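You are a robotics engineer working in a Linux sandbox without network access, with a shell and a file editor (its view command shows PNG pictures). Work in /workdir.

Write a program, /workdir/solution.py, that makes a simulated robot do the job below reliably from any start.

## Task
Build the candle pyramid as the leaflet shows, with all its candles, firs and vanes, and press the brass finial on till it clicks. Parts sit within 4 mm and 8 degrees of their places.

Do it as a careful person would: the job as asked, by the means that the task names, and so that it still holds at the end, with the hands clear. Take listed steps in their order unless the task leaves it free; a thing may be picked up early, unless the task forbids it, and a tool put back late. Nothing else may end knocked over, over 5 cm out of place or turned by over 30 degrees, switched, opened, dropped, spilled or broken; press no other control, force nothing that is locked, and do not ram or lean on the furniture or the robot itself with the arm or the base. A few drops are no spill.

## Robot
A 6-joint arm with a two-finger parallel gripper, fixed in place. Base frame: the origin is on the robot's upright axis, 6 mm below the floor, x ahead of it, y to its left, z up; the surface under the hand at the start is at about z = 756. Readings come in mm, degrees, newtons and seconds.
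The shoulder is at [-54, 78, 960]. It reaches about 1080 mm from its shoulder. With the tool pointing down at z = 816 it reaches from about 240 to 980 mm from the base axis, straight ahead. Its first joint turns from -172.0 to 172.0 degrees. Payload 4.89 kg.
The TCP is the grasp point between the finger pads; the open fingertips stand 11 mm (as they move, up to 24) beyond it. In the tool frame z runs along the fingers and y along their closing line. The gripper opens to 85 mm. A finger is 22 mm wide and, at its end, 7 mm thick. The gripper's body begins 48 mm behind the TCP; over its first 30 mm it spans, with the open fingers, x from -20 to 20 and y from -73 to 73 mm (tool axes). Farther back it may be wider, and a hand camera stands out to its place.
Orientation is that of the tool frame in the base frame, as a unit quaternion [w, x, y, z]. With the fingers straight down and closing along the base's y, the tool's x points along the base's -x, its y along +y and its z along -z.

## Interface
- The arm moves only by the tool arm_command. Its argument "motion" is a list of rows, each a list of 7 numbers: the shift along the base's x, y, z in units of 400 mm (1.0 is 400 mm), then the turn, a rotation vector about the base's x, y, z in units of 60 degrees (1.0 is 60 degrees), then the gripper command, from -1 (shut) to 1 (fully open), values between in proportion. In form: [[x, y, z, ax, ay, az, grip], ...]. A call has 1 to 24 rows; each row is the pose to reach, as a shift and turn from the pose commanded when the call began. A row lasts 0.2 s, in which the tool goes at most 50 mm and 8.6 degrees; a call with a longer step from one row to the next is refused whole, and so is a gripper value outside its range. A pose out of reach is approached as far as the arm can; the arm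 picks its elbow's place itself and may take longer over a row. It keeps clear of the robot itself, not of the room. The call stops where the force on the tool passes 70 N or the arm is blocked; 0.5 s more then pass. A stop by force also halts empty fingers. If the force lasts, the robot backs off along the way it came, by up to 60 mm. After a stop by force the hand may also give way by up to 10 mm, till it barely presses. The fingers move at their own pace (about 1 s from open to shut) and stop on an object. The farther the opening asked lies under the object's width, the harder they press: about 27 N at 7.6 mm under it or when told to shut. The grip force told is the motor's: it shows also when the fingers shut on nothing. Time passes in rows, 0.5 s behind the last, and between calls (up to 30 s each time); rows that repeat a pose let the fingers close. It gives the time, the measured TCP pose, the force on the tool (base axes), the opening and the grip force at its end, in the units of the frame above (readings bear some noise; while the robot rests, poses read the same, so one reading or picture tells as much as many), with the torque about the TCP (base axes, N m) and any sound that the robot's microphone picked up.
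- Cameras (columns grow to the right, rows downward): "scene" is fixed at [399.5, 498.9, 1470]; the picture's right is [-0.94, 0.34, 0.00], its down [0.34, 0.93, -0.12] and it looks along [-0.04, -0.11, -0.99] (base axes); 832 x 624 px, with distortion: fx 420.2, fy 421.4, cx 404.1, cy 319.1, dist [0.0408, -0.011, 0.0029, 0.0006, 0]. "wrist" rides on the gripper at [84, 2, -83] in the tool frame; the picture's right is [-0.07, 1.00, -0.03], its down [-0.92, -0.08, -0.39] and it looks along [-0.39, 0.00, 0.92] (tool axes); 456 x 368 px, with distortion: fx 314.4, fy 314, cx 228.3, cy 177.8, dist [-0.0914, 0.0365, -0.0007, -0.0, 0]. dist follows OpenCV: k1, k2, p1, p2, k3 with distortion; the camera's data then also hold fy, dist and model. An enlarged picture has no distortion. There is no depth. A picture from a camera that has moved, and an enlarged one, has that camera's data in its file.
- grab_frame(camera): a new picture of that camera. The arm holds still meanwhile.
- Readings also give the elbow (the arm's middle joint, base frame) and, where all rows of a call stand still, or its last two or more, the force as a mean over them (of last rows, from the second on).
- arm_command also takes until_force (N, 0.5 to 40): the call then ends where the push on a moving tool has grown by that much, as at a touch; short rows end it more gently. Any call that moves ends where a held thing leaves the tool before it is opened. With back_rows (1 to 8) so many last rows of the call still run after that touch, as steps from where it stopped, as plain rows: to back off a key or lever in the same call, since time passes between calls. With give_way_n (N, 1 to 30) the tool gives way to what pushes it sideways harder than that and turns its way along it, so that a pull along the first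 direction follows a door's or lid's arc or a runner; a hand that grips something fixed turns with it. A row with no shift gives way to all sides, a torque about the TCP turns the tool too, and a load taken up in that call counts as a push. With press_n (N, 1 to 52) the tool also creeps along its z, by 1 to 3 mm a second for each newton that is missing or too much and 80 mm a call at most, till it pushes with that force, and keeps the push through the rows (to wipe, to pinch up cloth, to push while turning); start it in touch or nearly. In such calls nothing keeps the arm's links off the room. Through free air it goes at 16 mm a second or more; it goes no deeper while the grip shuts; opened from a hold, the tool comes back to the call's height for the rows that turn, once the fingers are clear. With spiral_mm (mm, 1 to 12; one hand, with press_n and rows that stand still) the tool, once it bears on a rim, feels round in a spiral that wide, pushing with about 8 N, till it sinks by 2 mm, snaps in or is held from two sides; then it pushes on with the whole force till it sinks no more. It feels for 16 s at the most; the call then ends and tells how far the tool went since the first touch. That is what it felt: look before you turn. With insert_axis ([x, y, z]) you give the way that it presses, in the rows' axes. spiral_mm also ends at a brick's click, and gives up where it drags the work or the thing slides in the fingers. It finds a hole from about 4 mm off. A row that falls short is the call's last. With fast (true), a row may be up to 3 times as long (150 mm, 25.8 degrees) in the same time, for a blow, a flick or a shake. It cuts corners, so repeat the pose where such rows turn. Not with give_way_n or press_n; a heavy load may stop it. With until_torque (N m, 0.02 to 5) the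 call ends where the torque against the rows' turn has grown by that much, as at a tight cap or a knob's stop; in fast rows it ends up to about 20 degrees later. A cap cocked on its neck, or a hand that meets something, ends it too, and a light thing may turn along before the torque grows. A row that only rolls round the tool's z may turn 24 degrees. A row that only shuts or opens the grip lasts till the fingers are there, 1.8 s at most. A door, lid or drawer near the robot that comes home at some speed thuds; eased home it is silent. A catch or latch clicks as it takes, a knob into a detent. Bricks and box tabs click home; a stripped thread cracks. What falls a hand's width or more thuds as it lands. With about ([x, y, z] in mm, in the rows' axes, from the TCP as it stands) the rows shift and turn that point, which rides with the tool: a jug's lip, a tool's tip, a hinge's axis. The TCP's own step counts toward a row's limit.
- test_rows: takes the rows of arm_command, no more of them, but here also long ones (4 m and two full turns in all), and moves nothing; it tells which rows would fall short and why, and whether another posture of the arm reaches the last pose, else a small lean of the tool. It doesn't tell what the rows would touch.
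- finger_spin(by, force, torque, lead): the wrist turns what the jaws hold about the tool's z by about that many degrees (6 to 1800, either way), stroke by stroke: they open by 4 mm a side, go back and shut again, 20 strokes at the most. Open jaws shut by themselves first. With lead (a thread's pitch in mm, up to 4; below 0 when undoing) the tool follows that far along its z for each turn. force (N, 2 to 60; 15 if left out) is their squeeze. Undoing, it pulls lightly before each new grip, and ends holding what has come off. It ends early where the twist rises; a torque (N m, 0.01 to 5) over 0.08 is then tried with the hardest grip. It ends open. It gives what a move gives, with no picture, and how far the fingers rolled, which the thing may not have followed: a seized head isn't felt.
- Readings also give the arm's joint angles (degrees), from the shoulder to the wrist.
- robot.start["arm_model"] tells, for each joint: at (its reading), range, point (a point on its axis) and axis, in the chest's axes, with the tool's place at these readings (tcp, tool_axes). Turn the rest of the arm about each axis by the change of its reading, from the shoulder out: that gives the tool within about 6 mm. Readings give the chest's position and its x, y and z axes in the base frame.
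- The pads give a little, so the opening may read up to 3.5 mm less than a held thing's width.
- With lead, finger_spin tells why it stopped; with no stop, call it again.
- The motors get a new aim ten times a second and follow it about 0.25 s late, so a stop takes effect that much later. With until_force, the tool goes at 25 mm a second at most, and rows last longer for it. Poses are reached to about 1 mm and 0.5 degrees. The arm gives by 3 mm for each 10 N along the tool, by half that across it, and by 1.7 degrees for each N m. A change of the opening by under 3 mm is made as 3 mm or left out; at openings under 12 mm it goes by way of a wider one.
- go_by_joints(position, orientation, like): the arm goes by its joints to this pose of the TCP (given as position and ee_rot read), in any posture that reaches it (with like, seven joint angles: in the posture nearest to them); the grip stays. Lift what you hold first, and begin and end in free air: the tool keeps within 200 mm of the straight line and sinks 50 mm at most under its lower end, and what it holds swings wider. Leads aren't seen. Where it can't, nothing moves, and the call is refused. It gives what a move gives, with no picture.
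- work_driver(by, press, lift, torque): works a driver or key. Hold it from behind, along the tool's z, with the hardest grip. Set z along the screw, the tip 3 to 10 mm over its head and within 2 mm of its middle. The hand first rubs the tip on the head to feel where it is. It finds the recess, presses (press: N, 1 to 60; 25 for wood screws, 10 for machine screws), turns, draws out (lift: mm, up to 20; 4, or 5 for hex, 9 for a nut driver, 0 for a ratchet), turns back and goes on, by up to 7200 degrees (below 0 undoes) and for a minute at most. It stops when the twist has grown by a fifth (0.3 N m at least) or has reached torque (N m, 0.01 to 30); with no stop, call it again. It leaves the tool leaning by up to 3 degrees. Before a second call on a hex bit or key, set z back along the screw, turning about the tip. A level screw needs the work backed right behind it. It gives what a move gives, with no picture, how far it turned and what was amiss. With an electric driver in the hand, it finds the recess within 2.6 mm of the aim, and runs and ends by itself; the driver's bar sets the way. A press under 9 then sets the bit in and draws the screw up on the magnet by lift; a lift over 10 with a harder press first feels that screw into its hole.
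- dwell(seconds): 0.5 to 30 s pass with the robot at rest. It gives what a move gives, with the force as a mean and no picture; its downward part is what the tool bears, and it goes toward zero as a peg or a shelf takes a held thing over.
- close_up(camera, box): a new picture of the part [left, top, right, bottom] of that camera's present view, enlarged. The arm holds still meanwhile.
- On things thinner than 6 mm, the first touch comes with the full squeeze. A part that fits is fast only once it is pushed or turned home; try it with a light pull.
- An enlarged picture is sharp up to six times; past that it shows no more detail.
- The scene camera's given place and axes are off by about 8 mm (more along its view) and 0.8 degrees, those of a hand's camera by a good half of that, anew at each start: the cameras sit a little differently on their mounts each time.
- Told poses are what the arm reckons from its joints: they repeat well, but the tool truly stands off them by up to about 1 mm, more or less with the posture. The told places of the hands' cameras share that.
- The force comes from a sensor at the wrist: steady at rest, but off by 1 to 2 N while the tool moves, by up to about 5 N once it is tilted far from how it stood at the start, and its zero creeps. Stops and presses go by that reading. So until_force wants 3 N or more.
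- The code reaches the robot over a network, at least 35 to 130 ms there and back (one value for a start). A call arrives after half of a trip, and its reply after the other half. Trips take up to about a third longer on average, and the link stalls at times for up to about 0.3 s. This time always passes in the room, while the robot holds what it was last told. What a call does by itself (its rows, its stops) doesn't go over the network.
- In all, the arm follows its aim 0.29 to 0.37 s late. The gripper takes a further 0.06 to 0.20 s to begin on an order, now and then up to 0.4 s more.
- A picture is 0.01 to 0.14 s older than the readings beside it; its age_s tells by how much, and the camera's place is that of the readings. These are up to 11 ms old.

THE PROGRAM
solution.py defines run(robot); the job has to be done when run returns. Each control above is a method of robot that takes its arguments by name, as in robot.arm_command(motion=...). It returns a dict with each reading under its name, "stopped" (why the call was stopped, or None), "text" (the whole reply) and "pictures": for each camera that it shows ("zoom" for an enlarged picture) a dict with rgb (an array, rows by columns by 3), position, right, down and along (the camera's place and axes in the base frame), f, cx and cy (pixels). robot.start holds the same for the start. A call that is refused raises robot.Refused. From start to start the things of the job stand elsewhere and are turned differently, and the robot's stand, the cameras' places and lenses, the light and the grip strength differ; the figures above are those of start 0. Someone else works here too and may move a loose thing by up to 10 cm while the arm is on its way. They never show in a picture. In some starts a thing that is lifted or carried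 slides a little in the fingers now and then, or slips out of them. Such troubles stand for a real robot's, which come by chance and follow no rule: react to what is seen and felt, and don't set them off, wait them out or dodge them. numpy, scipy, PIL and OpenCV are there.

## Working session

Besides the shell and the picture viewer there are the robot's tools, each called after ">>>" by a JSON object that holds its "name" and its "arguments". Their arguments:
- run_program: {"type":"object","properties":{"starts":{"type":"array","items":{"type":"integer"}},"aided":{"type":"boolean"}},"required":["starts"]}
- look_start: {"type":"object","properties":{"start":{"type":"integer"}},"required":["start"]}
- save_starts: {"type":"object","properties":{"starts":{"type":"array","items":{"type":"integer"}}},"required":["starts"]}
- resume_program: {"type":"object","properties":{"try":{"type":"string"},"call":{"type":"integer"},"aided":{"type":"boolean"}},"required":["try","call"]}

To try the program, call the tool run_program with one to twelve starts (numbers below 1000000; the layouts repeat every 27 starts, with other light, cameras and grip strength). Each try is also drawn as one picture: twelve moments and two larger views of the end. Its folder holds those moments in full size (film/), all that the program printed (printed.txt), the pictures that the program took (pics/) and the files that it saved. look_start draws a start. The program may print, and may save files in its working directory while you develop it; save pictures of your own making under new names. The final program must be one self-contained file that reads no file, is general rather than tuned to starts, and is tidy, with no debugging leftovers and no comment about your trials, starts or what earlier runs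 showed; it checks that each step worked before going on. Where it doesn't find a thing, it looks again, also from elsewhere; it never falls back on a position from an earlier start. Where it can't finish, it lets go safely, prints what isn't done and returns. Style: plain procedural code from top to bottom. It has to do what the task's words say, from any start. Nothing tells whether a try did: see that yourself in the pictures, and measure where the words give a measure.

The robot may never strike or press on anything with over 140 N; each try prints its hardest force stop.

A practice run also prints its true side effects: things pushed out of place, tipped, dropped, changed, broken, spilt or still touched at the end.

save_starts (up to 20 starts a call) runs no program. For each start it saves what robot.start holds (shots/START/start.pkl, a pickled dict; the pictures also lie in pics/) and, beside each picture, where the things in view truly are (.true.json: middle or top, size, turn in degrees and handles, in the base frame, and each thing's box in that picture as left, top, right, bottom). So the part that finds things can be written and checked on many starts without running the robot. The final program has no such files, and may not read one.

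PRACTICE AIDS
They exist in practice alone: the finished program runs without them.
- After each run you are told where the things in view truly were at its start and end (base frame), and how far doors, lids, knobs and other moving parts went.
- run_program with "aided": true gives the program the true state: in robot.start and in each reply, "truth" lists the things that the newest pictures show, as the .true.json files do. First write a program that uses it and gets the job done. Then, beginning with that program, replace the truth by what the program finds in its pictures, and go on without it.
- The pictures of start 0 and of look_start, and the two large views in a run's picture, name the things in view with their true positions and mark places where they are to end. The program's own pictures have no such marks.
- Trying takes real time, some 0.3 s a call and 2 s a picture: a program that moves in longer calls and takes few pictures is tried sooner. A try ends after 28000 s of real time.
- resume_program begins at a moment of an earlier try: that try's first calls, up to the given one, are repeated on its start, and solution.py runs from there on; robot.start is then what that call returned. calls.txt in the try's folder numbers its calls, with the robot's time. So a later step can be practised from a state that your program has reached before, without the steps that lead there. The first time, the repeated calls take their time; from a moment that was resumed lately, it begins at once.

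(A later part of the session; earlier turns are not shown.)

```bash
cd /workdir; ls -R runs/004_start0; grep -v "^    {" runs/004_start0/printed.txt; grep -E "finial|base|leaflet|mat|rack|701" runs/004_start0/printed.txt | sort -u; cat runs/004_start0/calls.txt | cut -c1-200
```

```text
runs/004_start0:
calls.txt
film
film.png
pics
printed.txt
solution.py

runs/004_start0/film:
00_0s.png
01_0s.png
02_0s.png
03_0s.png
04_0s.png
05_0s.png
06_3s.png
07_3s.png
08_3s.png
09_3s.png
10_3s.png
11_3s.png

runs/004_start0/pics:
000_scene.json
000_scene.png
000_wrist.json
000_wrist.png
002_wrist.json
002_wrist.png
003_zoom.json
003_zoom.png
004_zoom.json
004_zoom.png
005_zoom.json
005_zoom.png
006_zoom.json
006_zoom.png
007_zoom.json
007_zoom.png
008_zoom.json
008_zoom.png
009_zoom.json
009_zoom.png
010_zoom.json
010_zoom.png
/workdir/runs/004_start0
time: 2.9
position: [560.3, 479.9, 1100.1]
ee_rot: [0.069, -0.62, 0.78, 0.055]
force: [-0.5, 0.4, 0.3]
torque: [-0.07, -0.08, -0.01]
grip_width: 85.2
grasp_force: 0.0
joint angles: [30.0, 21.3, 0.0, 73.1, 101.3, 82.6, -46.5]
elbow: [189.8, 83.0, 1356.0]
joints allow a turn about the tool's z of: [220.0, -120.0]
chest position: [0.1, 0.1, 960.1]
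chest axes: [[1.0, -0.0001, 0.0], [0.0001, 1.0, 0.0], [0.0, 0.0, 1.0]]
dict_keys(['stopped', 'text', 'time', 'position', 'ee_rot', 'force', 'torque', 'grip_width', 'grasp_force', 'joint angles', 'elbow', "joints allow a turn about the tool's z of", 'chest position', 'chest axes', 'truth', 'pictures']) []
taken
0.3068666458129883 {'position': array([ 537.7,  385.7, 1167. ]), 'right': array([-0.9563,  0.2901,  0.0369]), 'down': array([0.2622, 0.7949, 0.5471]), 'along': array([ 0.1294,  0.5328, -0.8363]), 'f': 595.4, 'cx': 456.4, 'cy': 357.7, 'age_s': 0.053, 'rgb': (373, 456, 3)}
0.26462411880493164 {'position': array([ 537.6,  385.7, 1167. ]), 'right': array([-0.9563,  0.2901,  0.0367]), 'down': array([0.2622, 0.7949, 0.5471]), 'along': array([ 0.1296,  0.5328, -0.8363]), 'f': 595.4, 'cx': 0.5, 'cy': 357.7, 'age_s': 0.026, 'rgb': (373, 456, 3)}
0.25988149642944336 {'position': array([ 537.5,  385.7, 1167. ]), 'right': array([-0.9563,  0.2902,  0.0366]), 'down': array([0.2622, 0.7948, 0.5472]), 'along': array([ 0.1298,  0.5328, -0.8362]), 'f': 596.5, 'cx': 456.4, 'cy': 76.9, 'age_s': 0.043, 'rgb': (373, 456, 3)}
0.2716333866119385 {'position': array([ 537.5,  385.7, 1167. ]), 'right': array([-0.9562,  0.2903,  0.0365]), 'down': array([0.2622, 0.7948, 0.5472]), 'along': array([ 0.1299,  0.5328, -0.8362]), 'f': 596.7, 'cx': 0.4, 'cy': 76.8, 'age_s': 0.026, 'rgb': (373, 456, 3)}
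{'position': array([ 399.5,  498.9, 1470. ]), 'right': array([-0.9398,  0.3418,  0.    ]), 'down': array([ 0.3394,  0.9331, -0.1187]), 'along': array([-0.0406, -0.1116, -0.9929]), 'f': 935.2, 'cx': 663.9, 'cy': -71.9, 'age_s': 0.038, 'rgb': (627, 832, 3)}
1 2.9 s arm_command
2 2.9 s grab_frame
3 3.0 s close_up
4 3.0 s close_up
5 3.1 s close_up
6 3.1 s close_up
7 3.2 s close_up
8 3.2 s close_up
9 3.3 s close_up
10 3.3 s close_up
```

```bash
cd /workdir; cat > dev/mont.py <<'E'
import sys,numpy as np
from PIL import Image,ImageDraw
# mont.py out cols scale files...
out,cols,sc=sys.argv[1],int(sys.argv[2]),float(sys.argv[3]); fs=sys.argv[4:]
ims=[Image.open(f).convert('RGB') for f in fs]
ims=[i.resize((int(i.width*sc),int(i.height*sc)),Image.LANCZOS) for i in ims]
w=max(i.width for i in ims);h=max(i.height for i in ims)
M=Image.new('RGB',(w*cols,h*((len(ims)+cols-1)//cols)))
for k,i in enumerate(ims):
    ImageDraw.Draw(i).text((3,3),fs[k].split('/')[-1],fill=(255,0,0))
    M.paste(i,(w*(k%cols),h*(k//cols)))
M.save(out)
E
P=runs/004_start0/pics; python3 dev/mont.py dev/a.png 2 1.7 $P/00[3-6]_zoom.png; python3 dev/mont.py dev/b.png 2 1 $P/00[7-9]_zoom.png $P/010_zoom.png; grep "^    {" runs/004_start0/printed.txt | cut -c1-90 | head -20
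```

```text
    {'name': 'red pyramid candle', 'centre': [730.0, 247.0, 799.0], 'size': [13.0, 13.0, 7
    {'name': 'red pyramid candle', 'centre': [740.0, 290.0, 799.0], 'size': [13.0, 13.0, 7
    {'name': 'red pyramid candle', 'centre': [750.0, 333.0, 799.0], 'size': [13.0, 13.0, 7
    {'name': 'red pyramid candle', 'centre': [759.0, 376.0, 799.0], 'size': [13.0, 13.0, 7
    {'name': 'white turntable', 'centre': [416.0, 277.0, 780.0], 'size': [94.0, 94.0, 32.0
    {'name': 'green peg fir', 'centre': [723.0, 352.0, 790.0], 'size': [22.0, 22.0, 52.0],
    {'name': 'green peg fir', 'centre': [778.0, 179.0, 782.0], 'size': [22.0, 22.0, 52.0],
    {'name': 'green peg fir', 'centre': [890.0, 264.0, 782.0], 'size': [22.0, 22.0, 52.0],
    {'name': 'pyramid shaft', 'centre': [799.0, 231.0, 831.0], 'size': [14.0, 14.0, 135.0]
    {'name': 'turned pillar', 'centre': [812.0, 286.0, 825.0], 'size': [17.0, 17.0, 121.0]
    {'name': 'turned pillar', 'centre': [804.0, 359.0, 825.0], 'size': [17.0, 17.0, 121.0]
    {'name': 'pyramid crossbar', 'centre': [837.0, 463.0, 770.0], 'size': [158.0, 24.0, 11
    {'name': 'vane hub', 'centre': [535.0, 257.0, 771.0], 'size': [60.0, 60.0, 15.0], 'yaw
    {'name': 'pyramid vane', 'centre': [284.0, 342.0, 777.0], 'size': [93.0, 34.0, 27.0], 
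    {'name': 'pyramid vane', 'centre': [295.0, 388.0, 777.0], 'size': [93.0, 34.0, 27.0], 
    {'name': 'pyramid vane', 'centre': [305.0, 434.0, 777.0], 'size': [93.0, 34.0, 27.0], 
    {'name': 'red pyramid candle', 'centre': [730.0, 247.0, 799.0], 'size': [13.0, 13.0, 7
    {'name': 'red pyramid candle', 'centre': [740.0, 290.0, 799.0], 'size': [13.0, 13.0, 7
    {'name': 'red pyramid candle', 'centre': [750.0, 333.0, 799.0], 'size': [13.0, 13.0, 7
    {'name': 'red pyramid candle', 'centre': [759.0, 376.0, 799.0], 'size': [13.0, 13.0, 7
```

View /workdir/dev/a.png

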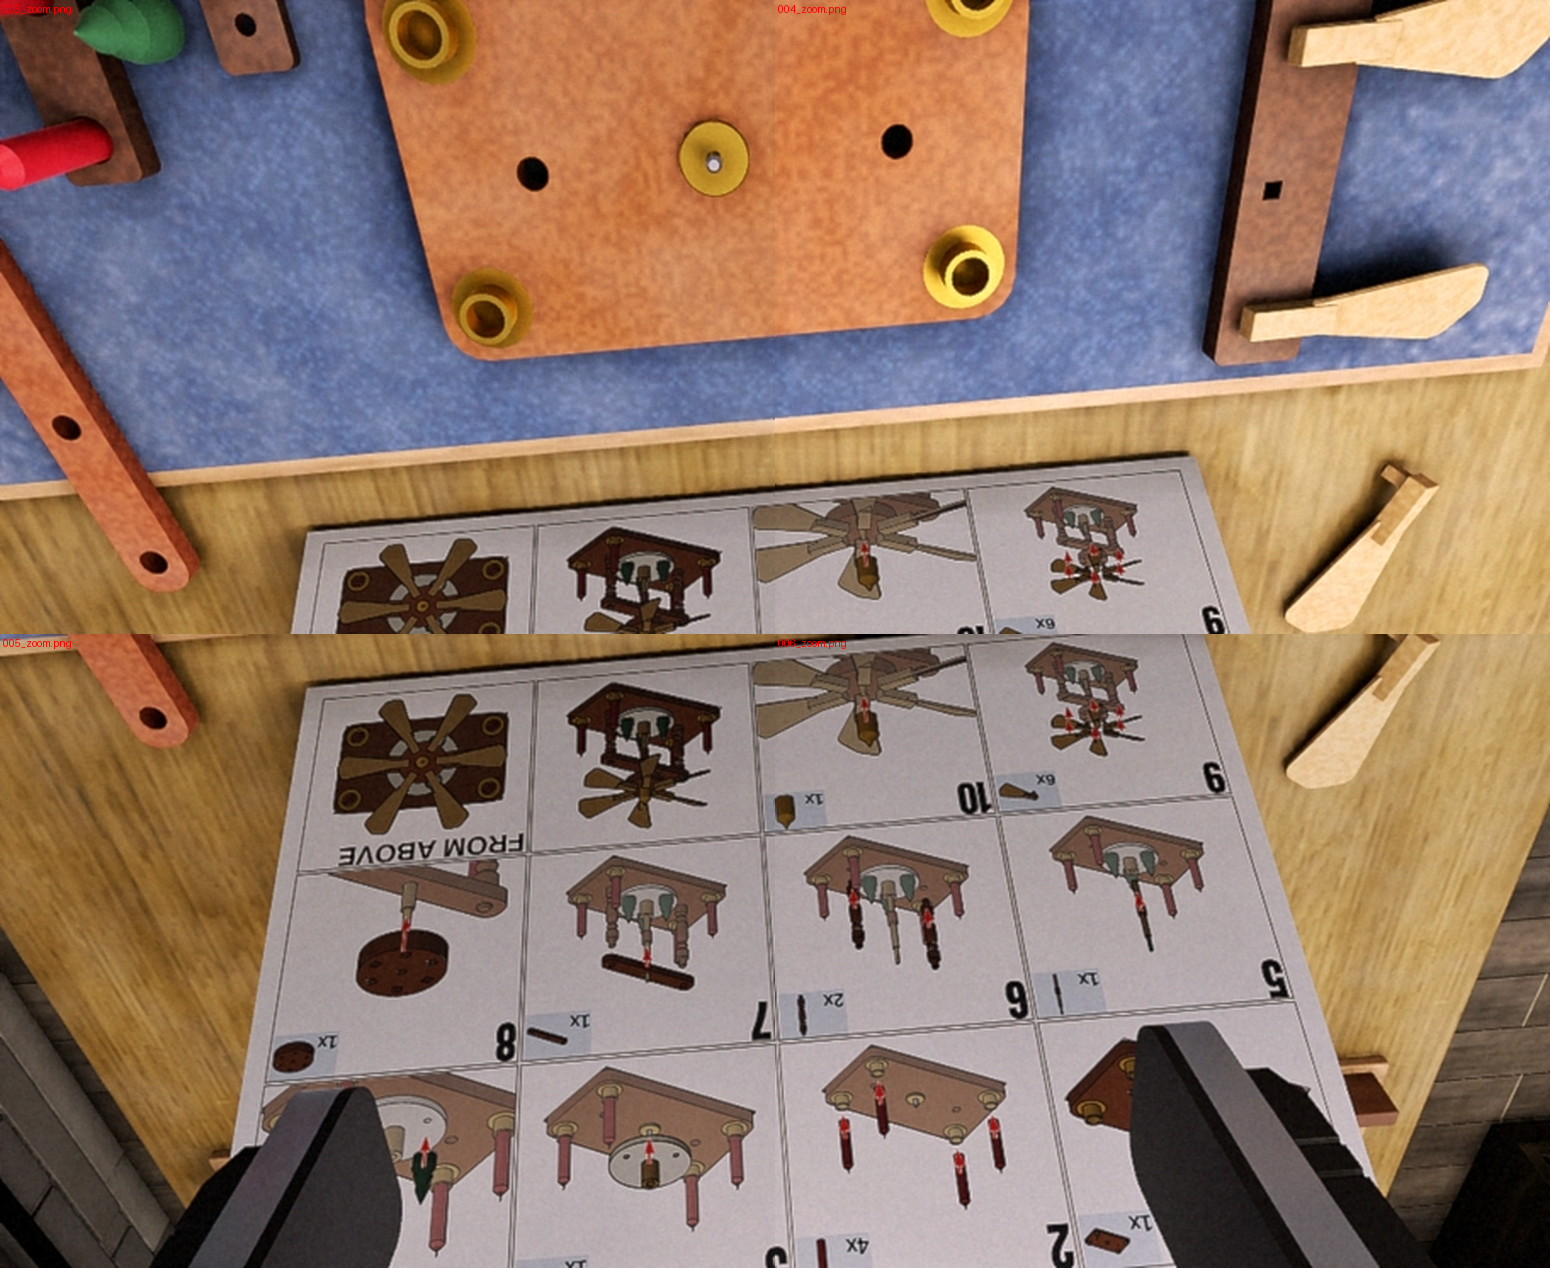

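View /workdir/dev/b.png

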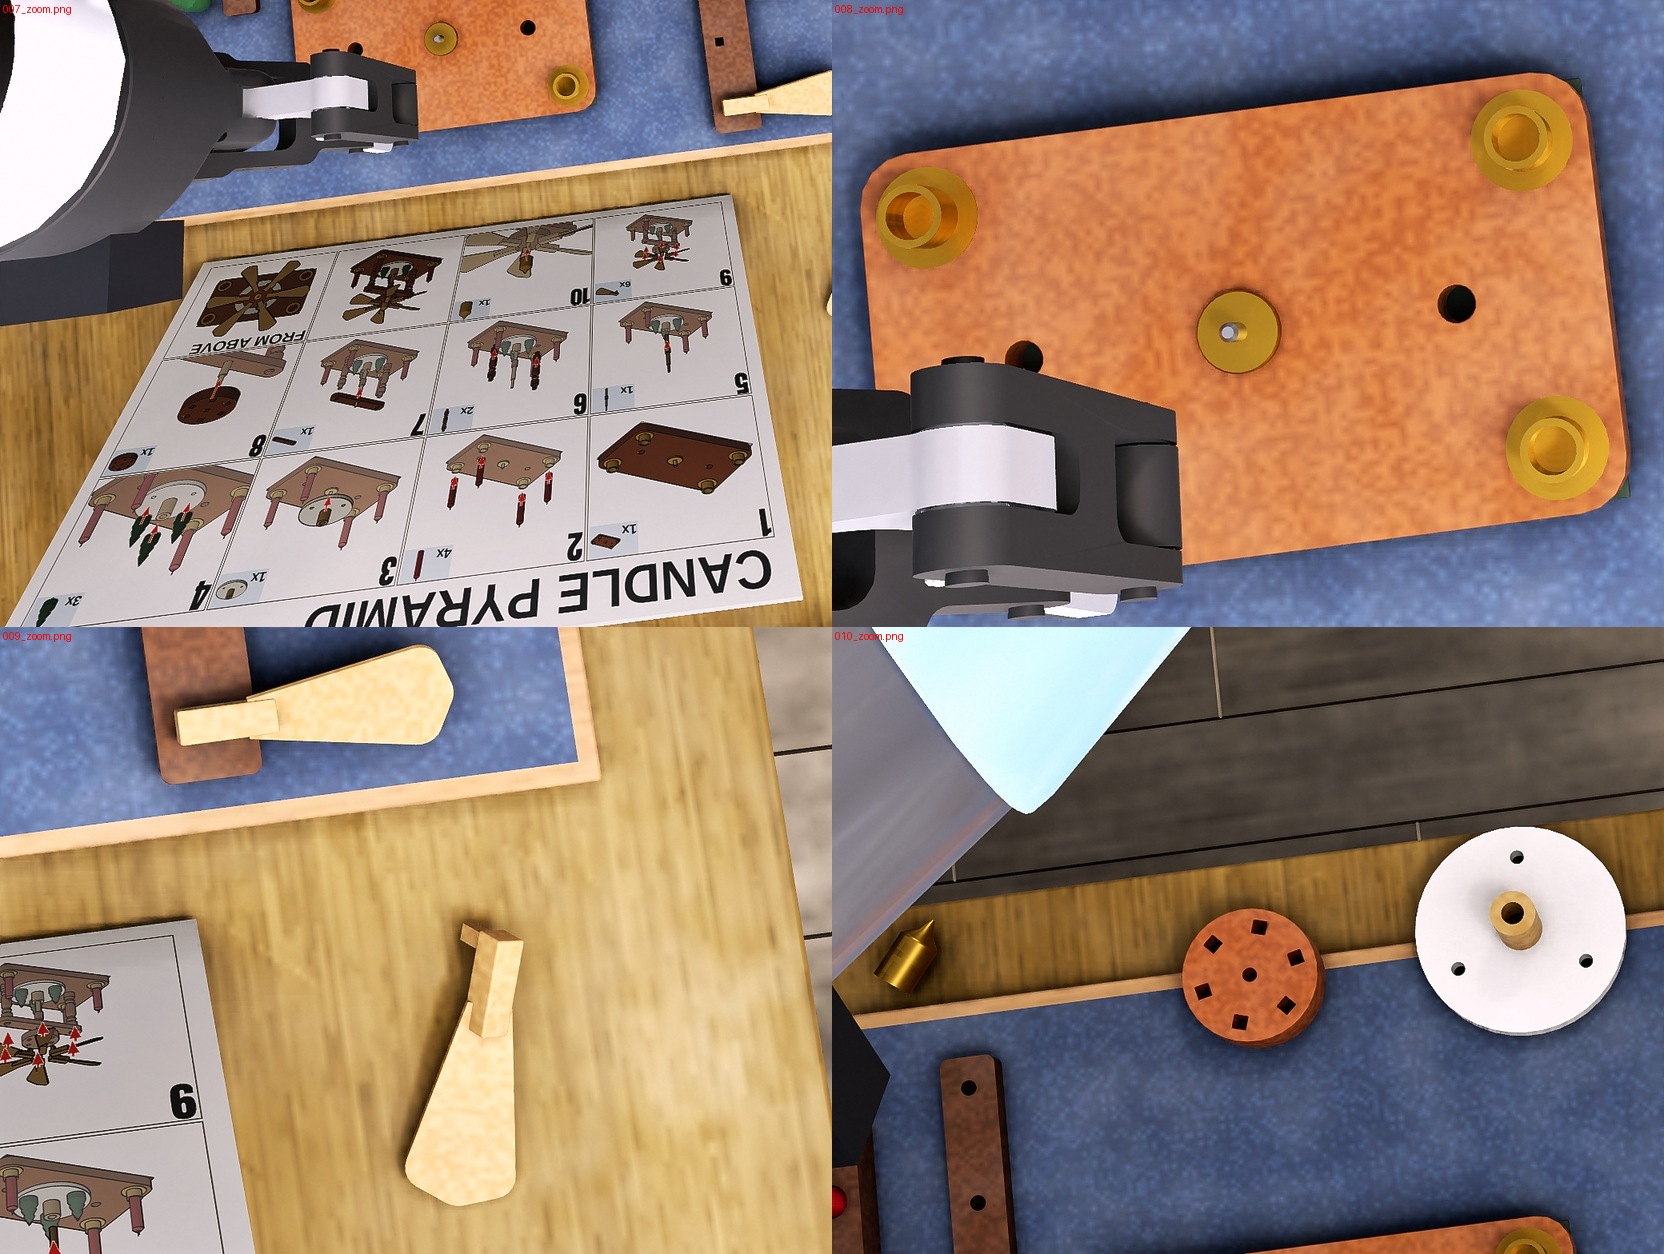

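```bash
cd /workdir
cat > dev/x.py <<'E'
"""experiment helpers"""
import numpy as np, pickle, os, time, cv2
from scipy.spatial.transform import Rotation as Ro
S={}
def quat(q): return Ro.from_quat([q[1],q[2],q[3],q[0]])
def down(yaw,pitch=0,roll=0): return Ro.from_euler('z',yaw,degrees=True)*Ro.from_euler('x',roll,degrees=True)*Ro.from_euler('y',180+pitch,degrees=True)
def init(robot,g=1):
    S.update(robot=robot,p=np.array(robot.start['position']),R=quat(robot.start['ee_rot']),g=g,last=robot.start,log=[],t0=time.time())
    r=robot.grab_frame(camera='wrist'); w=r['pictures']['wrist']; S['w']=w
    S['cR']=S['R'].inv().as_matrix()@np.c_[w['right'],w['down'],w['along']]; S['cp']=S['R'].inv().apply(w['position']-S['p'])
def go(p=None,R=None,g=None,hold=0,step=45,**kw):
    p=S['p'] if p is None else np.array(p,float); R=S['R'] if R is None else R
    if g is not None: S['g']=g
    while True:
        d=p-S['p']; rv=(R*S['R'].inv()).as_rotvec(degrees=True)
        n=int(max(1,np.ceil(np.linalg.norm(d)/step),np.ceil(np.linalg.norm(rv)/8)))
        m=min(n,24-hold)
        rows=[list(d*k/n/400)+list(rv*k/n/60)+[S['g']] for k in range(1,m+1)]
        r=S['robot'].arm_command(motion=rows+rows[-1:]*hold,**kw)
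        S['p']=S['p']+d*m/n; S['R']=Ro.from_rotvec(rv*m/n,degrees=True)*S['R']
        S['last']=r
        if r['stopped'] or kw:
            S['p']=np.array(r['position']); break
        if m==n: break
    return r
def width(w): return w/42.5-1
def brief(r,tag=''): print(tag,'t',r['time'],'p',r['position'],'cmd',S['p'].round(1),'F',r['force'],'T',r['torque'],'w',r['grip_width'],r['grasp_force'],'stop',r['stopped'],{k:v for k,v in r.items() if k not in ('stopped', 'text', 'time', 'position', 'ee_rot', 'force', 'torque', 'grip_width', 'grasp_force', 'joint angles', 'elbow', "joints allow a turn about the tool's z of", 'chest position', 'chest axes', 'truth', 'pictures')})
def keep(tag,p,r):
    p=dict(p); p['tag']=tag; p['truth']=r.get('truth'); p['read']={k:v for k,v in S['last'].items() if k not in('pictures','truth')}; p['cmd']=(S['p'].copy(),S['R'].as_matrix())
    S['log'].append(p); return p
def frame(tag='',cam='wrist'):
    r=S['robot'].grab_frame(camera=cam); return keep(tag,r['pictures'][cam],r)
def proj(w,C,Rc,X):
    x=(np.atleast_2d(X)-C)@Rc
    K=np.array([[w['f'],0,w['cx']],[0,w['fy'],w['cy']],[0,0,1]])
    return cv2.projectPoints(x,np.zeros(3),np.zeros(3),K,np.array(w['dist']))[0][:,0],x[:,2]
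def zoom(X,size,tag='',cam='wrist'):
    if cam=='wrist':
        w=S['w']; C=S['p']+S['R'].apply(S['cp']); Rc=S['R'].as_matrix()@S['cR']
    else:
        if 'sc' not in S: S['sc']=frame('scene','scene')
        w=S['sc']; C=w['position']; Rc=np.c_[w['right'],w['down'],w['along']]
    uv,z=proj(w,C,Rc,np.array(X,float)); H,W=w['rgb'].shape[:2]
    h=min(H,size*w['f']/z[0])/2; b=h*W/H
    u=np.clip(uv[0,0],b,W-b); v=np.clip(uv[0,1],h,H-h)
    r=S['robot'].close_up(camera=cam,box=[int(u-b),int(v-h),int(u+b),int(v+h)])
    return keep(tag,r['pictures']['zoom'],r)
def aim(X,R,dist,up=0.15,hold=2):
    ray=S['cR']@np.array([0,-up,1.]); ray/=np.linalg.norm(ray)
    return np.array(X,float)-R.apply(S['cp']+ray*dist)
def done():
    pickle.dump({'log':S['log'],'cR':S['cR'],'cp':S['cp']},open('log.pkl','wb')); print('real',time.time()-S['t0'])
E
cat > solution.py <<'E'
import sys; sys.path.insert(0,'/workdir/dev')
from x import *
def run(robot):
    init(robot)
    B=np.array([552,432,778.])
    for yaw,pitch,roll,d in [(-90,0,0,300),(-30,0,0,300),(30,0,0,300),(90,0,0,300),(150,0,0,300),(180,0,0,300),(77,20,0,300),(77,-25,0,300),(77,0,20,300),(77,0,-20,300),(77,0,0,220),(77,0,0,420)]:
        R=down(yaw,pitch,roll)
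        if yaw==-90: go([552,432,1070],R)
        r=go(aim(B,R,d),R,hold=3); brief(r)
        frame('cal'); zoom(B,240,'calz')
    T={'candle':([730,247,799],85),'turn':([416,277,775],100),'fir':([778,179,782],60),'shaft':([799,231,831],140),'pillar':([804,359,825],130),'hub':([535,257,771],70),'vane':([284,342,777],90),'finial':([679,190,765],45),'bar':([837,463,770],150)}
    go(S['p']*[1,1,0]+[0,0,1020])
    for n,(X,sz) in T.items():
        for yaw,pitch in [(77,-45),(77,0),(137,-25)] if n not in('pillar','bar') else [(137,-25),(100,0),(-13,0)]:
            R=down(yaw,pitch)
            d=220
            while aim(X,R,d)[2]<(960 if X[0]>650 else 860): d+=10
            if n in('fir','shaft','candle','finial') and pitch==-45: d=260
            p=aim(X,R,d)
            go([*S['p'][:2],max(980,S['p'][2])]); go([p[0],p[1],max(980,p[2])],R); r=go(p,hold=3); brief(r,n)
            zoom(X,sz,n)
            if n in('shaft','pillar'):
                for dz in(-45,0,45): zoom(np.add(X,[0,0,dz]),55,n)
            if n in ('finial','vane') and pitch==0: print(frame(n)['truth'])
    done()
E
```

```text
(no output)
```

>>> {"name": "run_program", "arguments": {"starts": [0], "aided": true}}

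```text
start 0: the program ran to its end; ended at 174 s after 167 calls; force stops 0; side effects: none; picture: runs/005_start0/film.png
truly, at the start (base frame, mm): red pyramid candle middle [730.0, 247.0, 799.0], turned -13.0 degrees; red pyramid candle middle [740.0, 290.0, 799.0], turned 77.0 degrees; red pyramid candle middle [750.0, 333.0, 799.0], turned 96.0 degrees; red pyramid candle middle [759.0, 376.0, 799.0], turned 151.0 degrees; white turntable middle [416.0, 277.0, 780.0], turned -107.0 degrees; green peg fir middle [723.0, 352.0, 790.0], turned -69.0 degrees; green peg fir middle [778.0, 179.0, 782.0], turned -173.0 degrees; green peg fir middle [890.0, 264.0, 782.0], turned -114.0 degrees; pyramid shaft middle [799.0, 231.0, 831.0], turned 144.0 degrees; turned pillar middle [812.0, 286.0, 825.0], turned -13.0 degrees; turned pillar middle [804.0, 359.0, 825.0], turned -84.0 degrees; pyramid crossbar middle [837.0, 463.0, 770.0], turned 85.0 degrees; vane hub middle [535.0, 257.0, 771.0], turned 120.0 degrees; pyramid vane middle [284.0, 342.0, 777.0], turned 167.0 degrees; pyramid vane middle [295.0, 388.0, 777.0], turned 167.0 degrees; pyramid vane middle [305.0, 434.0, 777.0], turned 167.0 degrees
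truly, at the end (base frame, mm): red pyramid candle middle [730.0, 247.0, 799.0], turned -13.0 degrees; red pyramid candle middle [740.0, 290.0, 799.0], turned 77.0 degrees; red pyramid candle middle [750.0, 333.0, 799.0], turned 96.0 degrees; red pyramid candle middle [759.0, 376.0, 799.0], turned 151.0 degrees; white turntable middle [416.0, 277.0, 780.0], turned -107.0 degrees; green peg fir middle [723.0, 352.0, 790.0], turned -69.0 degrees; green peg fir middle [778.0, 179.0, 782.0], turned -173.0 degrees; green peg fir middle [890.0, 264.0, 782.0], turned -114.0 degrees; pyramid shaft middle [799.0, 231.0, 831.0], turned 144.0 degrees; turned pillar middle [812.0, 286.0, 825.0], turned -13.0 degrees; turned pillar middle [804.0, 359.0, 825.0], turned -84.0 degrees; pyramid crossbar middle [837.0, 463.0, 770.0], turned 85.0 degrees; vane hub middle [535.0, 257.0, 771.0], turned 120.0 degrees; pyramid vane middle [284.0, 342.0, 777.0], turned 167.0 degrees; pyramid vane middle [295.0, 388.0, 777.0], turned 167.0 degrees; pyramid vane middle [305.0, 434.0, 777.0], turned 167.0 degrees
', 'centre': [759.0, 376.0, 799.0], 'size': [13.0, 13.0, 70.0], 'yaw': 151.0, 'tilt': 0, 'foot_top_z': [764.0, 834.0]}, {'name': 'white turntable', 'centre': [416.0, 277.0, 780.0], 'size': [94.0, 94.0, 32.0], 'yaw': -107.0, 'tilt': 0, 'foot_top_z': [764.0, 796.0]}, {'name': 'green peg fir', 'centre': [723.0, 352.0, 790.0], 'size': [22.0, 22.0, 52.0], 'yaw': -69.0, 'tilt': 0, 'foot_top_z': [764.0, 816.0]}, {'name': 'green peg fir', 'centre': [778.0, 179.0, 782.0], 'size': [22.0, 22.0, 52.0], 'yaw': -173.0, 'tilt': 0, 'foot_top_z': [756.0, 808.0]}, {'name': 'green peg fir', 'centre': [890.0, 264.0, 782.0], 'size': [22.0, 22.0, 52.0], 'yaw': -114.0, 'tilt': 0, 'foot_top_z': [756.0, 808.0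]}, {'name': 'pyramid shaft', 'centre': [799.0, 231.0, 831.0], 'size': [14.0, 14.0, 135.0], 'yaw': 144.0, 'tilt': 0, 'foot_top_z': [764.0, 899.0]}, {'name': 'turned pillar', 'centre': [812.0, 286.0, 825.0], 'size': [17.0, 17.0, 121.0], 'yaw': -13.0, 'tilt': 0, 'foot_top_z': [764.0, 886.0]}, {'name': 'turned pillar', 'centre': [804.0, 359.0, 825.0], 'size': [17.0, 17.0, 121.0], 'yaw': -84.0, 'tilt': 0, 'foot_top_z': [764.0, 885.0]}, {'name': 'pyramid crossbar', 'centre': [837.0, 463.0, 770.0], 'size': [158.0, 24.0, 11.0], 'yaw': 85.0, 'tilt': 0, 'foot_top_z': [764.0, 775.0]}, {'name': 'vane hub', 'centre': [535.0, 257.0, 771.0], 'size': [60.0, 60.0, 15.0], 'yaw': 120.0, 'tilt': 0, 'foot_top_z': [764.0, 779.0]}, {'name': 'pyramid vane', 'centre': [284.0, 342.0, 777.0], 'size': [93.0, 34.0, 27.0], 'yaw': 167.0, 'tilt': 4, 'foot_top_z': [761.0, 794.0]}, {'name': 'pyramid vane', 'centre': [295.0, 388.0, 777.0], 'size': [93.0, 34.0, 27.0], 'yaw': 167.0, 'tilt': 3, 'foot_top_z': [761.0, 794.0]}, {'name': 'pyramid vane', 'centre': [305.0, 434.0, 777.0], 'size': [93.0, 34.0, 27.0], 'yaw': 167.0, 'tilt': 3, 'foot_top_z': [761.0, 794.0]}]
finial t 159.1 p [742.9, 111.6, 1007.9] cmd [745.2 132.8 964.2] F [0.2, 0.0, 0.0] T [-0.02, 0.0, 0.02] w 85.2 0.1 stop None {'mean force': [-0.02, 0.26, -0.17]}
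bar t 163.5 p [826.4, 267.2, 1004.0] cmd [898.4 410.1 961.5] F [-0.7, 0.4, 0.1] T [-0.09, -0.12, 0.0] w 85.2 0.1 stop None {'mean force': [-0.24, 0.29, -0.7]}
bar t 167.9 p [766.6, 330.1, 1010.8] cmd [838.4 473.4 968.1] F [-0.4, 0.0, 1.0] T [-0.02, -0.05, 0.01] w 85.2 0.0 stop None {'mean force': [-0.21, 0.11, 0.81]}
bar t 174.2 p [773.8, 315.1, 1010.4] cmd [846.1 457.7 968.1] F [0.5, 0.0, 1.1] T [-0.01, 0.07, -0.01] w 85.2 0.0 stop None {'mean force': [0.03, 0.2, 0.73]}
real 130.65938663482666
```

```bash
cd /workdir; ls runs; cut -c1-200 runs/005*/printed.txt | head -42; grep -o "{'name': 'brass[^}]*}" runs/005*/printed.txt | head -1
```

```text
002_start1
004_start0
005_start0
 t 4.9 p [549.1, 424.5, 986.0] cmd [548.8 424.5 985.8] F [-0.8, -0.2, 0.6] T [0.03, -0.12, 0.0] w 85.2 0.0 stop None {'mean force': [-0.07, -0.12, 0.14]}
 t 7.9 p [556.9, 425.7, 985.7] cmd [556.9 425.5 985.8] F [-0.2, 0.5, -0.2] T [-0.08, -0.04, 0.0] w 85.2 0.1 stop None {'mean force': [-0.21, 0.21, -0.05]}
 t 10.9 p [560.2, 433.2, 986.1] cmd [560.1 433.  985.8] F [-0.6, -0.6, 0.5] T [0.09, -0.1, -0.01] w 85.2 0.1 stop None {'mean force': [-0.54, -0.27, 0.47]}
 t 13.9 p [554.8, 439.7, 985.7] cmd [555.2 439.5 985.8] F [-0.1, -0.6, 0.7] T [0.09, -0.02, -0.01] w 85.2 0.0 stop None {'mean force': [-0.08, -0.44, 0.52]}
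 t 17.0 p [547.2, 438.9, 985.7] cmd [547.1 438.5 985.8] F [-0.1, -0.6, 0.8] T [0.1, -0.02, 0.0] w 85.2 0.1 stop None {'mean force': [0.01, -0.3, 0.65]}
 t 19.2 p [544.9, 435.2, 985.8] cmd [544.5 435.2 985.8] F [0.3, 0.3, 0.3] T [-0.03, 0.05, 0.0] w 85.2 0.1 stop None {'mean force': [0.34, 0.02, 0.14]}
 t 23.4 p [572.7, 507.8, 970.6] cmd [572.7 507.4 970.7] F [0.1, -0.7, 0.8] T [0.13, 0.03, -0.04] w 85.2 0.0 stop None {'mean force': [-0.02, -0.74, 0.97]}
 t 26.0 p [536.5, 352.5, 969.8] cmd [536.9 352.4 969.5] F [-0.1, 0.5, -0.7] T [-0.01, -0.05, 0.01] w 85.2 0.0 stop None {'mean force': [-0.45, 0.27, -0.48]}
 t 28.3 p [625.5, 423.1, 972.4] cmd [625.9 422.7 972.2] F [-0.1, 0.2, -0.4] T [-0.05, -0.01, 0.0] w 85.2 0.2 stop None {'mean force': [-0.55, 0.09, 0.1]}
 t 30.9 p [487.3, 454.6, 974.3] cmd [487.4 454.6 974.4] F [-0.1, 0.3, 0.6] T [-0.01, 0.05, -0.01] w 85.2 0.0 stop None {'mean force': [0.03, 0.09, 0.71]}
 t 32.9 p [561.2, 458.3, 908.5] cmd [560.8 458.5 908.4] F [-0.4, 0.5, 0.1] T [-0.06, -0.06, 0.0] w 85.2 0.1 stop None {'mean force': [-0.13, 0.3, 0.14]}
 t 35.3 p [550.7, 408.5, 1101.7] cmd [ 550.9  408.7 1101.9] F [0.2, -0.1, 0.2] T [0.02, 0.04, -0.01] w 85.2 0.0 stop None {'mean force': [-0.14, -0.32, 0.58]}
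candle t 41.3 p [708.5, 141.8, 931.0] cmd [708.8 142.  931.1] F [0.0, 0.6, -0.7] T [0.0, -0.05, 0.06] w 85.2 0.0 stop None {'mean force': [-0.04, 0.51, -0.86]}
candle t 45.9 p [737.1, 263.4, 967.9] cmd [736.8 263.6 968.1] F [-0.2, 0.1, 0.4] T [-0.01, -0.03, 0.01] w 85.2 0.0 stop None {'mean force': [-0.12, 0.0, 0.26]}
candle t 50.9 p [777.3, 207.5, 967.4] cmd [777.3 207.  967.4] F [-0.4, 0.0, -0.5] T [0.01, -0.06, -0.01] w 85.2 0.1 stop None {'mean force': [-0.31, 0.05, -0.73]}
turn t 56.3 p [402.0, 206.3, 887.5] cmd [402.2 205.7 886.9] F [-0.5, 0.8, -0.1] T [-0.07, -0.08, -0.01] w 85.2 0.1 stop None {'mean force': [-0.23, 0.63, -0.76]}
turn t 61.3 p [424.9, 303.6, 905.3] cmd [424.8 303.5 905.4] F [0.2, -0.1, 0.4] T [0.0, 0.02, 0.0] w 85.2 0.1 stop None {'mean force': [0.39, 0.2, -0.02]}
turn t 66.8 p [439.2, 259.0, 905.1] cmd [439.6 258.5 904.9] F [-0.5, 0.7, -0.4] T [-0.08, -0.09, 0.02] w 85.2 0.0 stop None {'mean force': [0.11, 0.48, -0.81]}
fir t 72.2 p [756.9, 74.0, 914.0] cmd [756.8  74.  914.1] F [-0.5, 1.0, 0.0] T [-0.11, -0.09, 0.0] w 85.2 0.0 stop None {'mean force': [-0.21, 0.47, -0.8]}
fir t 76.8 p [784.5, 193.2, 960.8] cmd [784.3 193.1 960.8] F [0.1, -0.1, 0.6] T [0.01, 0.01, 0.01] w 85.2 0.1 stop None {'mean force': [0.21, -0.05, 0.34]}
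fir t 81.8 p [835.3, 130.5, 966.0] cmd [834.7 130.4 965.8] F [-0.7, 0.3, -0.9] T [-0.03, -0.09, 0.0] w 85.2 0.0 stop None {'mean force': [-0.34, 0.42, -0.67]}
shaft t 86.8 p [777.8, 125.7, 963.3] cmd [777.8 126.  963.1] F [-0.6, 0.9, -0.5] T [-0.04, -0.11, -0.02] w 85.2 0.0 stop None {'mean force': [-0.55, 0.72, -0.69]}
shaft t 91.5 p [808.2, 258.1, 961.7] cmd [807.8 257.5 961.4] F [0.1, 0.0, 1.0] T [-0.01, 0.02, 0.0] w 85.2 0.1 stop None {'mean force': [0.03, 0.08, 0.74]}
shaft t 96.7 p [822.4, 212.6, 960.9] cmd [822.6 212.5 960.9] F [0.0, 0.4, -0.4] T [-0.05, -0.03, 0.03] w 85.2 0.1 stop None {'mean force': [-0.02, 0.14, -0.42]}
pillar t 100.6 p [829.6, 314.9, 962.4] cmd [832.4 336.2 962.6] F [-0.9, 0.2, -0.1] T [-0.04, -0.14, -0.02] w 85.2 0.1 stop None {'mean force': [-0.06, 0.11, -0.78]}
pillar t 105.2 p [799.5, 363.2, 964.4] cmd [802.3 384.4 965.1] F [-0.5, -0.1, 0.8] T [0.0, -0.08, 0.01] w 85.2 0.0 stop None {'mean force': [-0.13, -0.1, 0.56]}
pillar t 111.5 p [825.4, 330.2, 964.6] cmd [828.  350.7 965.1] F [0.0, 0.0, 0.9] T [-0.02, 0.0, 0.01] w 85.2 0.2 stop None {'mean force': [-0.16, 0.25, 0.66]}
hub t 118.1 p [518.0, 164.9, 882.3] cmd [521.2 185.7 882.9] F [-0.5, 1.0, -0.4] T [-0.07, -0.1, -0.01] w 85.2 0.0 stop None {'mean force': [-0.19, 0.77, -0.8]}
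hub t 123.2 p [540.7, 262.2, 901.1] cmd [543.8 283.5 901.4] F [1.0, 0.2, 0.5] T [-0.03, 0.14, -0.01] w 85.2 0.1 stop None {'mean force': [0.7, 0.08, 0.22]}
hub t 128.6 p [555.4, 217.5, 900.3] cmd [558.6 238.5 900.9] F [-0.5, 0.0, -0.1] T [-0.01, -0.08, -0.02] w 85.2 0.0 stop None {'mean force': [-0.1, 0.03, -0.59]}
vane t 133.2 p [267.6, 249.8, 932.5] cmd [270.2 270.7 888.9] F [-0.1, 1.0, -1.0] T [-0.02, -0.07, 0.02] w 85.2 0.2 stop None {'out of reach, approached as far as the arm can': "row 2 (row 2: the arm w
vane t 138.2 p [290.2, 347.4, 951.2] cmd [292.8 368.5 907.4] F [0.5, -0.4, 0.4] T [0.04, 0.07, -0.01] w 85.2 0.0 stop None {'mean force': [0.41, -0.11, 0.07]}
[{'name': 'red pyramid candle', 'centre': [730.0, 247.0, 799.0], 'size': [13.0, 13.0, 70.0], 'yaw': -13.0, 'tilt': 0, 'foot_top_z': [764.0, 834.0]}, {'name': 'red pyramid candle', 'centre': [740.0, 29
vane t 143.8 p [304.5, 302.4, 950.2] cmd [307.6 323.5 906.9] F [-0.4, 0.1, -0.8] T [0.01, -0.05, -0.01] w 85.2 0.0 stop None {'mean force': [0.05, 0.3, -1.14]}
finial t 149.4 p [654.6, 64.2, 940.8] cmd [657.8  85.  897.1] F [0.0, 0.4, -0.3] T [-0.02, -0.04, 0.06] w 85.2 0.1 stop None {'mean force': [-0.04, 0.51, -0.74]}
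finial t 154.0 p [681.6, 178.2, 1006.5] cmd [684.3 199.1 963.1] F [0.1, 0.1, 0.5] T [-0.01, 0.04, 0.0] w 85.2 0.0 stop None {'mean force': [0.15, 0.12, 0.28]}
[{'name': 'red pyramid candle', 'centre': [730.0, 247.0, 799.0], 'size': [13.0, 13.0, 70.0], 'yaw': -13.0, 'tilt': 0, 'foot_top_z': [764.0, 834.0]}, {'name': 'red pyramid candle', 'centre': [740.0, 29
finial t 159.1 p [742.9, 111.6, 1007.9] cmd [745.2 132.8 964.2] F [0.2, 0.0, 0.0] T [-0.02, 0.0, 0.02] w 85.2 0.1 stop None {'mean force': [-0.02, 0.26, -0.17]}
bar t 163.5 p [826.4, 267.2, 1004.0] cmd [898.4 410.1 961.5] F [-0.7, 0.4, 0.1] T [-0.09, -0.12, 0.0] w 85.2 0.1 stop None {'mean force': [-0.24, 0.29, -0.7]}
bar t 167.9 p [766.6, 330.1, 1010.8] cmd [838.4 473.4 968.1] F [-0.4, 0.0, 1.0] T [-0.02, -0.05, 0.01] w 85.2 0.0 stop None {'mean force': [-0.21, 0.11, 0.81]}
bar t 174.2 p [773.8, 315.1, 1010.4] cmd [846.1 457.7 968.1] F [0.5, 0.0, 1.1] T [-0.01, 0.07, -0.01] w 85.2 0.0 stop None {'mean force': [0.03, 0.2, 0.73]}
real 130.65938663482666
```

```bash
cd /workdir; grep "out of reach" runs/005*/printed.txt | cut -c130-600; python3 - <<'E'
import pickle
L=pickle.load(open('runs/005_start0/log.pkl','rb'))['log']
last=None
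for i,p in enumerate(L):
    if p['read']['joint angles']!=last: print(i,p['tag'],p['read']['joint angles'],p['read'].get("joints allow a turn about the tool's z of"))
    last=p['read']['joint angles']
E
cat > dev/show.py <<'E'
import sys,pickle,numpy as np,glob
from PIL import Image,ImageDraw
# show.py run cols scale idx...
d=glob.glob(f'/workdir/runs/{int(sys.argv[1]):03d}_*')[0]
L=pickle.load(open(d+'/log.pkl','rb'))['log']
cols,sc=int(sys.argv[2]),float(sys.argv[3]); ix=[]
for a in sys.argv[4:]:
    ix+= list(range(int(a.split('-')[0]),int(a.split('-')[1])+1)) if '-' in a else [int(a)]
ix=[i for i in ix if i<len(L)]
ims=[Image.fromarray(L[i]['rgb']) for i in ix]
ims=[i.resize((int(456*sc),int(i.height*sc*456/i.width)),Image.LANCZOS) for i in ims]
w=max(i.width for i in ims);h=max(i.height for i in ims)
M=Image.new('RGB',(w*cols,h*((len(ims)+cols-1)//cols)))
for k,i in enumerate(ims):
    ImageDraw.Draw(i).text((3,3),f"{ix[k]} {L[ix[k]]['tag']}",fill=(255,0,0))
    M.paste(i,(w*(k%cols),h*(k//cols)))
M.save('/workdir/dev/a.png')
E
python3 dev/show.py 5 4 1 24 27 30 33-36 45-48 57 60 61 64 65
```

```text
t of reach, approached as far as the arm can': "row 2 (row 2: the arm would meet the robot's body; short by 14.0 mm and 0.0 degrees)"}
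0 cal [28.9, 22.3, 0.0, 86.3, 108.8, 89.8, 118.8] [50.0, -290.0]
2 cal [28.7, 23.3, 0.0, 84.9, 108.1, 89.8, 58.8] [110.0, -230.0]
4 cal [29.2, 24.3, 0.0, 83.3, 107.4, 89.9, -0.7] [170.0, -170.0]
6 cal [30.0, 24.4, 0.0, 83.2, 107.5, 90.1, -60.0] [230.0, -110.0]
8 cal [30.2, 23.4, 0.0, 84.7, 108.2, 90.0, -119.9] [290.0, -50.0]
10 cal [30.0, 22.9, 0.0, 85.5, 108.4, 89.9, -149.9] [320.0, -20.0]
12 cal [38.2, 44.0, 0.0, 51.8, 80.0, 102.3, -37.3] [210.0, -130.0]
14 cal [14.2, 9.9, 0.0, 112.5, 134.3, 67.9, -60.6] [230.0, -110.0]
16 cal [21.9, 38.9, 0.0, 60.2, 82.6, 78.8, -56.9] [230.0, -110.0]
18 cal [40.6, 17.4, 0.0, 100.8, 130.6, 105.9, -38.2] [210.0, -130.0]
20 cal [31.1, 30.4, 0.0, 86.4, 117.0, 90.1, -45.9] [220.0, -130.0]
22 cal [27.7, 18.1, 0.0, 74.9, 93.2, 90.1, -49.3] [220.0, -120.0]
24 candle [-15.0, 25.7, 0.0, 101.6, 125.2, 45.0, -93.0] [260.0, -80.0]
25 candle [10.7, 33.7, 0.0, 71.6, 105.3, 90.2, -66.5] [240.0, -100.0]
26 candle [0.3, 46.6, 0.0, 48.3, 75.8, 73.3, -139.6] [310.0, -30.0]
27 turn [-18.6, -8.3, 0.0, 151.0, 137.1, 45.3, -97.9] [270.0, -70.0]
28 turn [23.3, 5.6, 0.0, 121.3, 127.0, 89.8, -53.7] [220.0, -120.0]
29 turn [6.8, 7.8, 0.0, 117.7, 109.0, 71.1, -132.8] [300.0, -40.0]
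30 fir [-19.7, 32.5, 0.0, 92.0, 118.0, 45.3, -99.3] [270.0, -70.0]
31 fir [4.6, 37.3, 0.0, 66.8, 104.1, 89.9, -72.4] [240.0, -100.0]
32 fir [-5.0, 57.1, 0.0, 28.7, 65.6, 74.9, -144.4] [320.0, -30.0]
33 shaft [-14.8, 31.4, 0.0, 86.9, 116.6, 44.9, -92.4] [260.0, -80.0]
37 shaft [9.3, 43.5, 0.0, 56.1, 99.8, 90.0, -67.7] [240.0, -100.0]
41 shaft [0.6, 55.9, 0.0, 32.1, 69.4, 73.1, -139.2] [310.0, -30.0]
45 pillar [7.4, 66.2, 0.0, 12.3, 62.0, 71.0, -132.3] [300.0, -40.0]
49 pillar [16.9, 49.2, 0.0, 45.4, 94.7, 90.2, -83.1] [250.0, -90.0]
53 pillar [14.1, 51.4, 0.0, 41.2, 92.4, 90.1, 26.9] [140.0, -200.0]
57 hub [-18.9, 8.9, 0.0, 135.1, 138.8, 45.2, -98.0] [270.0, -70.0]
58 hub [14.6, 15.2, 0.0, 110.3, 125.7, 90.3, -62.4] [230.0, -110.0]
59 hub [1.4, 20.0, 0.0, 102.2, 104.1, 72.7, -138.1] [310.0, -30.0]
60 vane [-19.2, -55.5, 0.0, 158.3, 96.9, 45.3, -98.6] [10.0, -70.0]
61 vane [37.8, -6.7, 0.0, 125.5, 119.0, 90.2, -39.2] [210.0, -130.0]
63 vane [16.3, -9.7, 0.0, 128.1, 105.3, 68.7, -123.2] [290.0, -50.0]
64 finial [-24.1, 18.4, 0.0, 108.1, 116.1, 46.1, -105.1] [280.0, -70.0]
65 finial [4.2, 21.4, 0.0, 84.6, 106.3, 90.3, -72.8] [240.0, -100.0]
67 finial [-7.1, 37.9, 0.0, 56.9, 74.4, 75.3, -146.7] [320.0, -20.0]
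68 bar [4.2, 61.7, 0.0, 14.8, 59.6, 71.7, -135.5] [310.0, -40.0]
69 bar [15.3, 40.5, 0.0, 54.0, 95.0, 90.3, -84.6] [260.0, -90.0]
70 bar [14.0, 41.2, 0.0, 52.6, 93.3, 90.4, 27.1] [140.0, -200.0]
```

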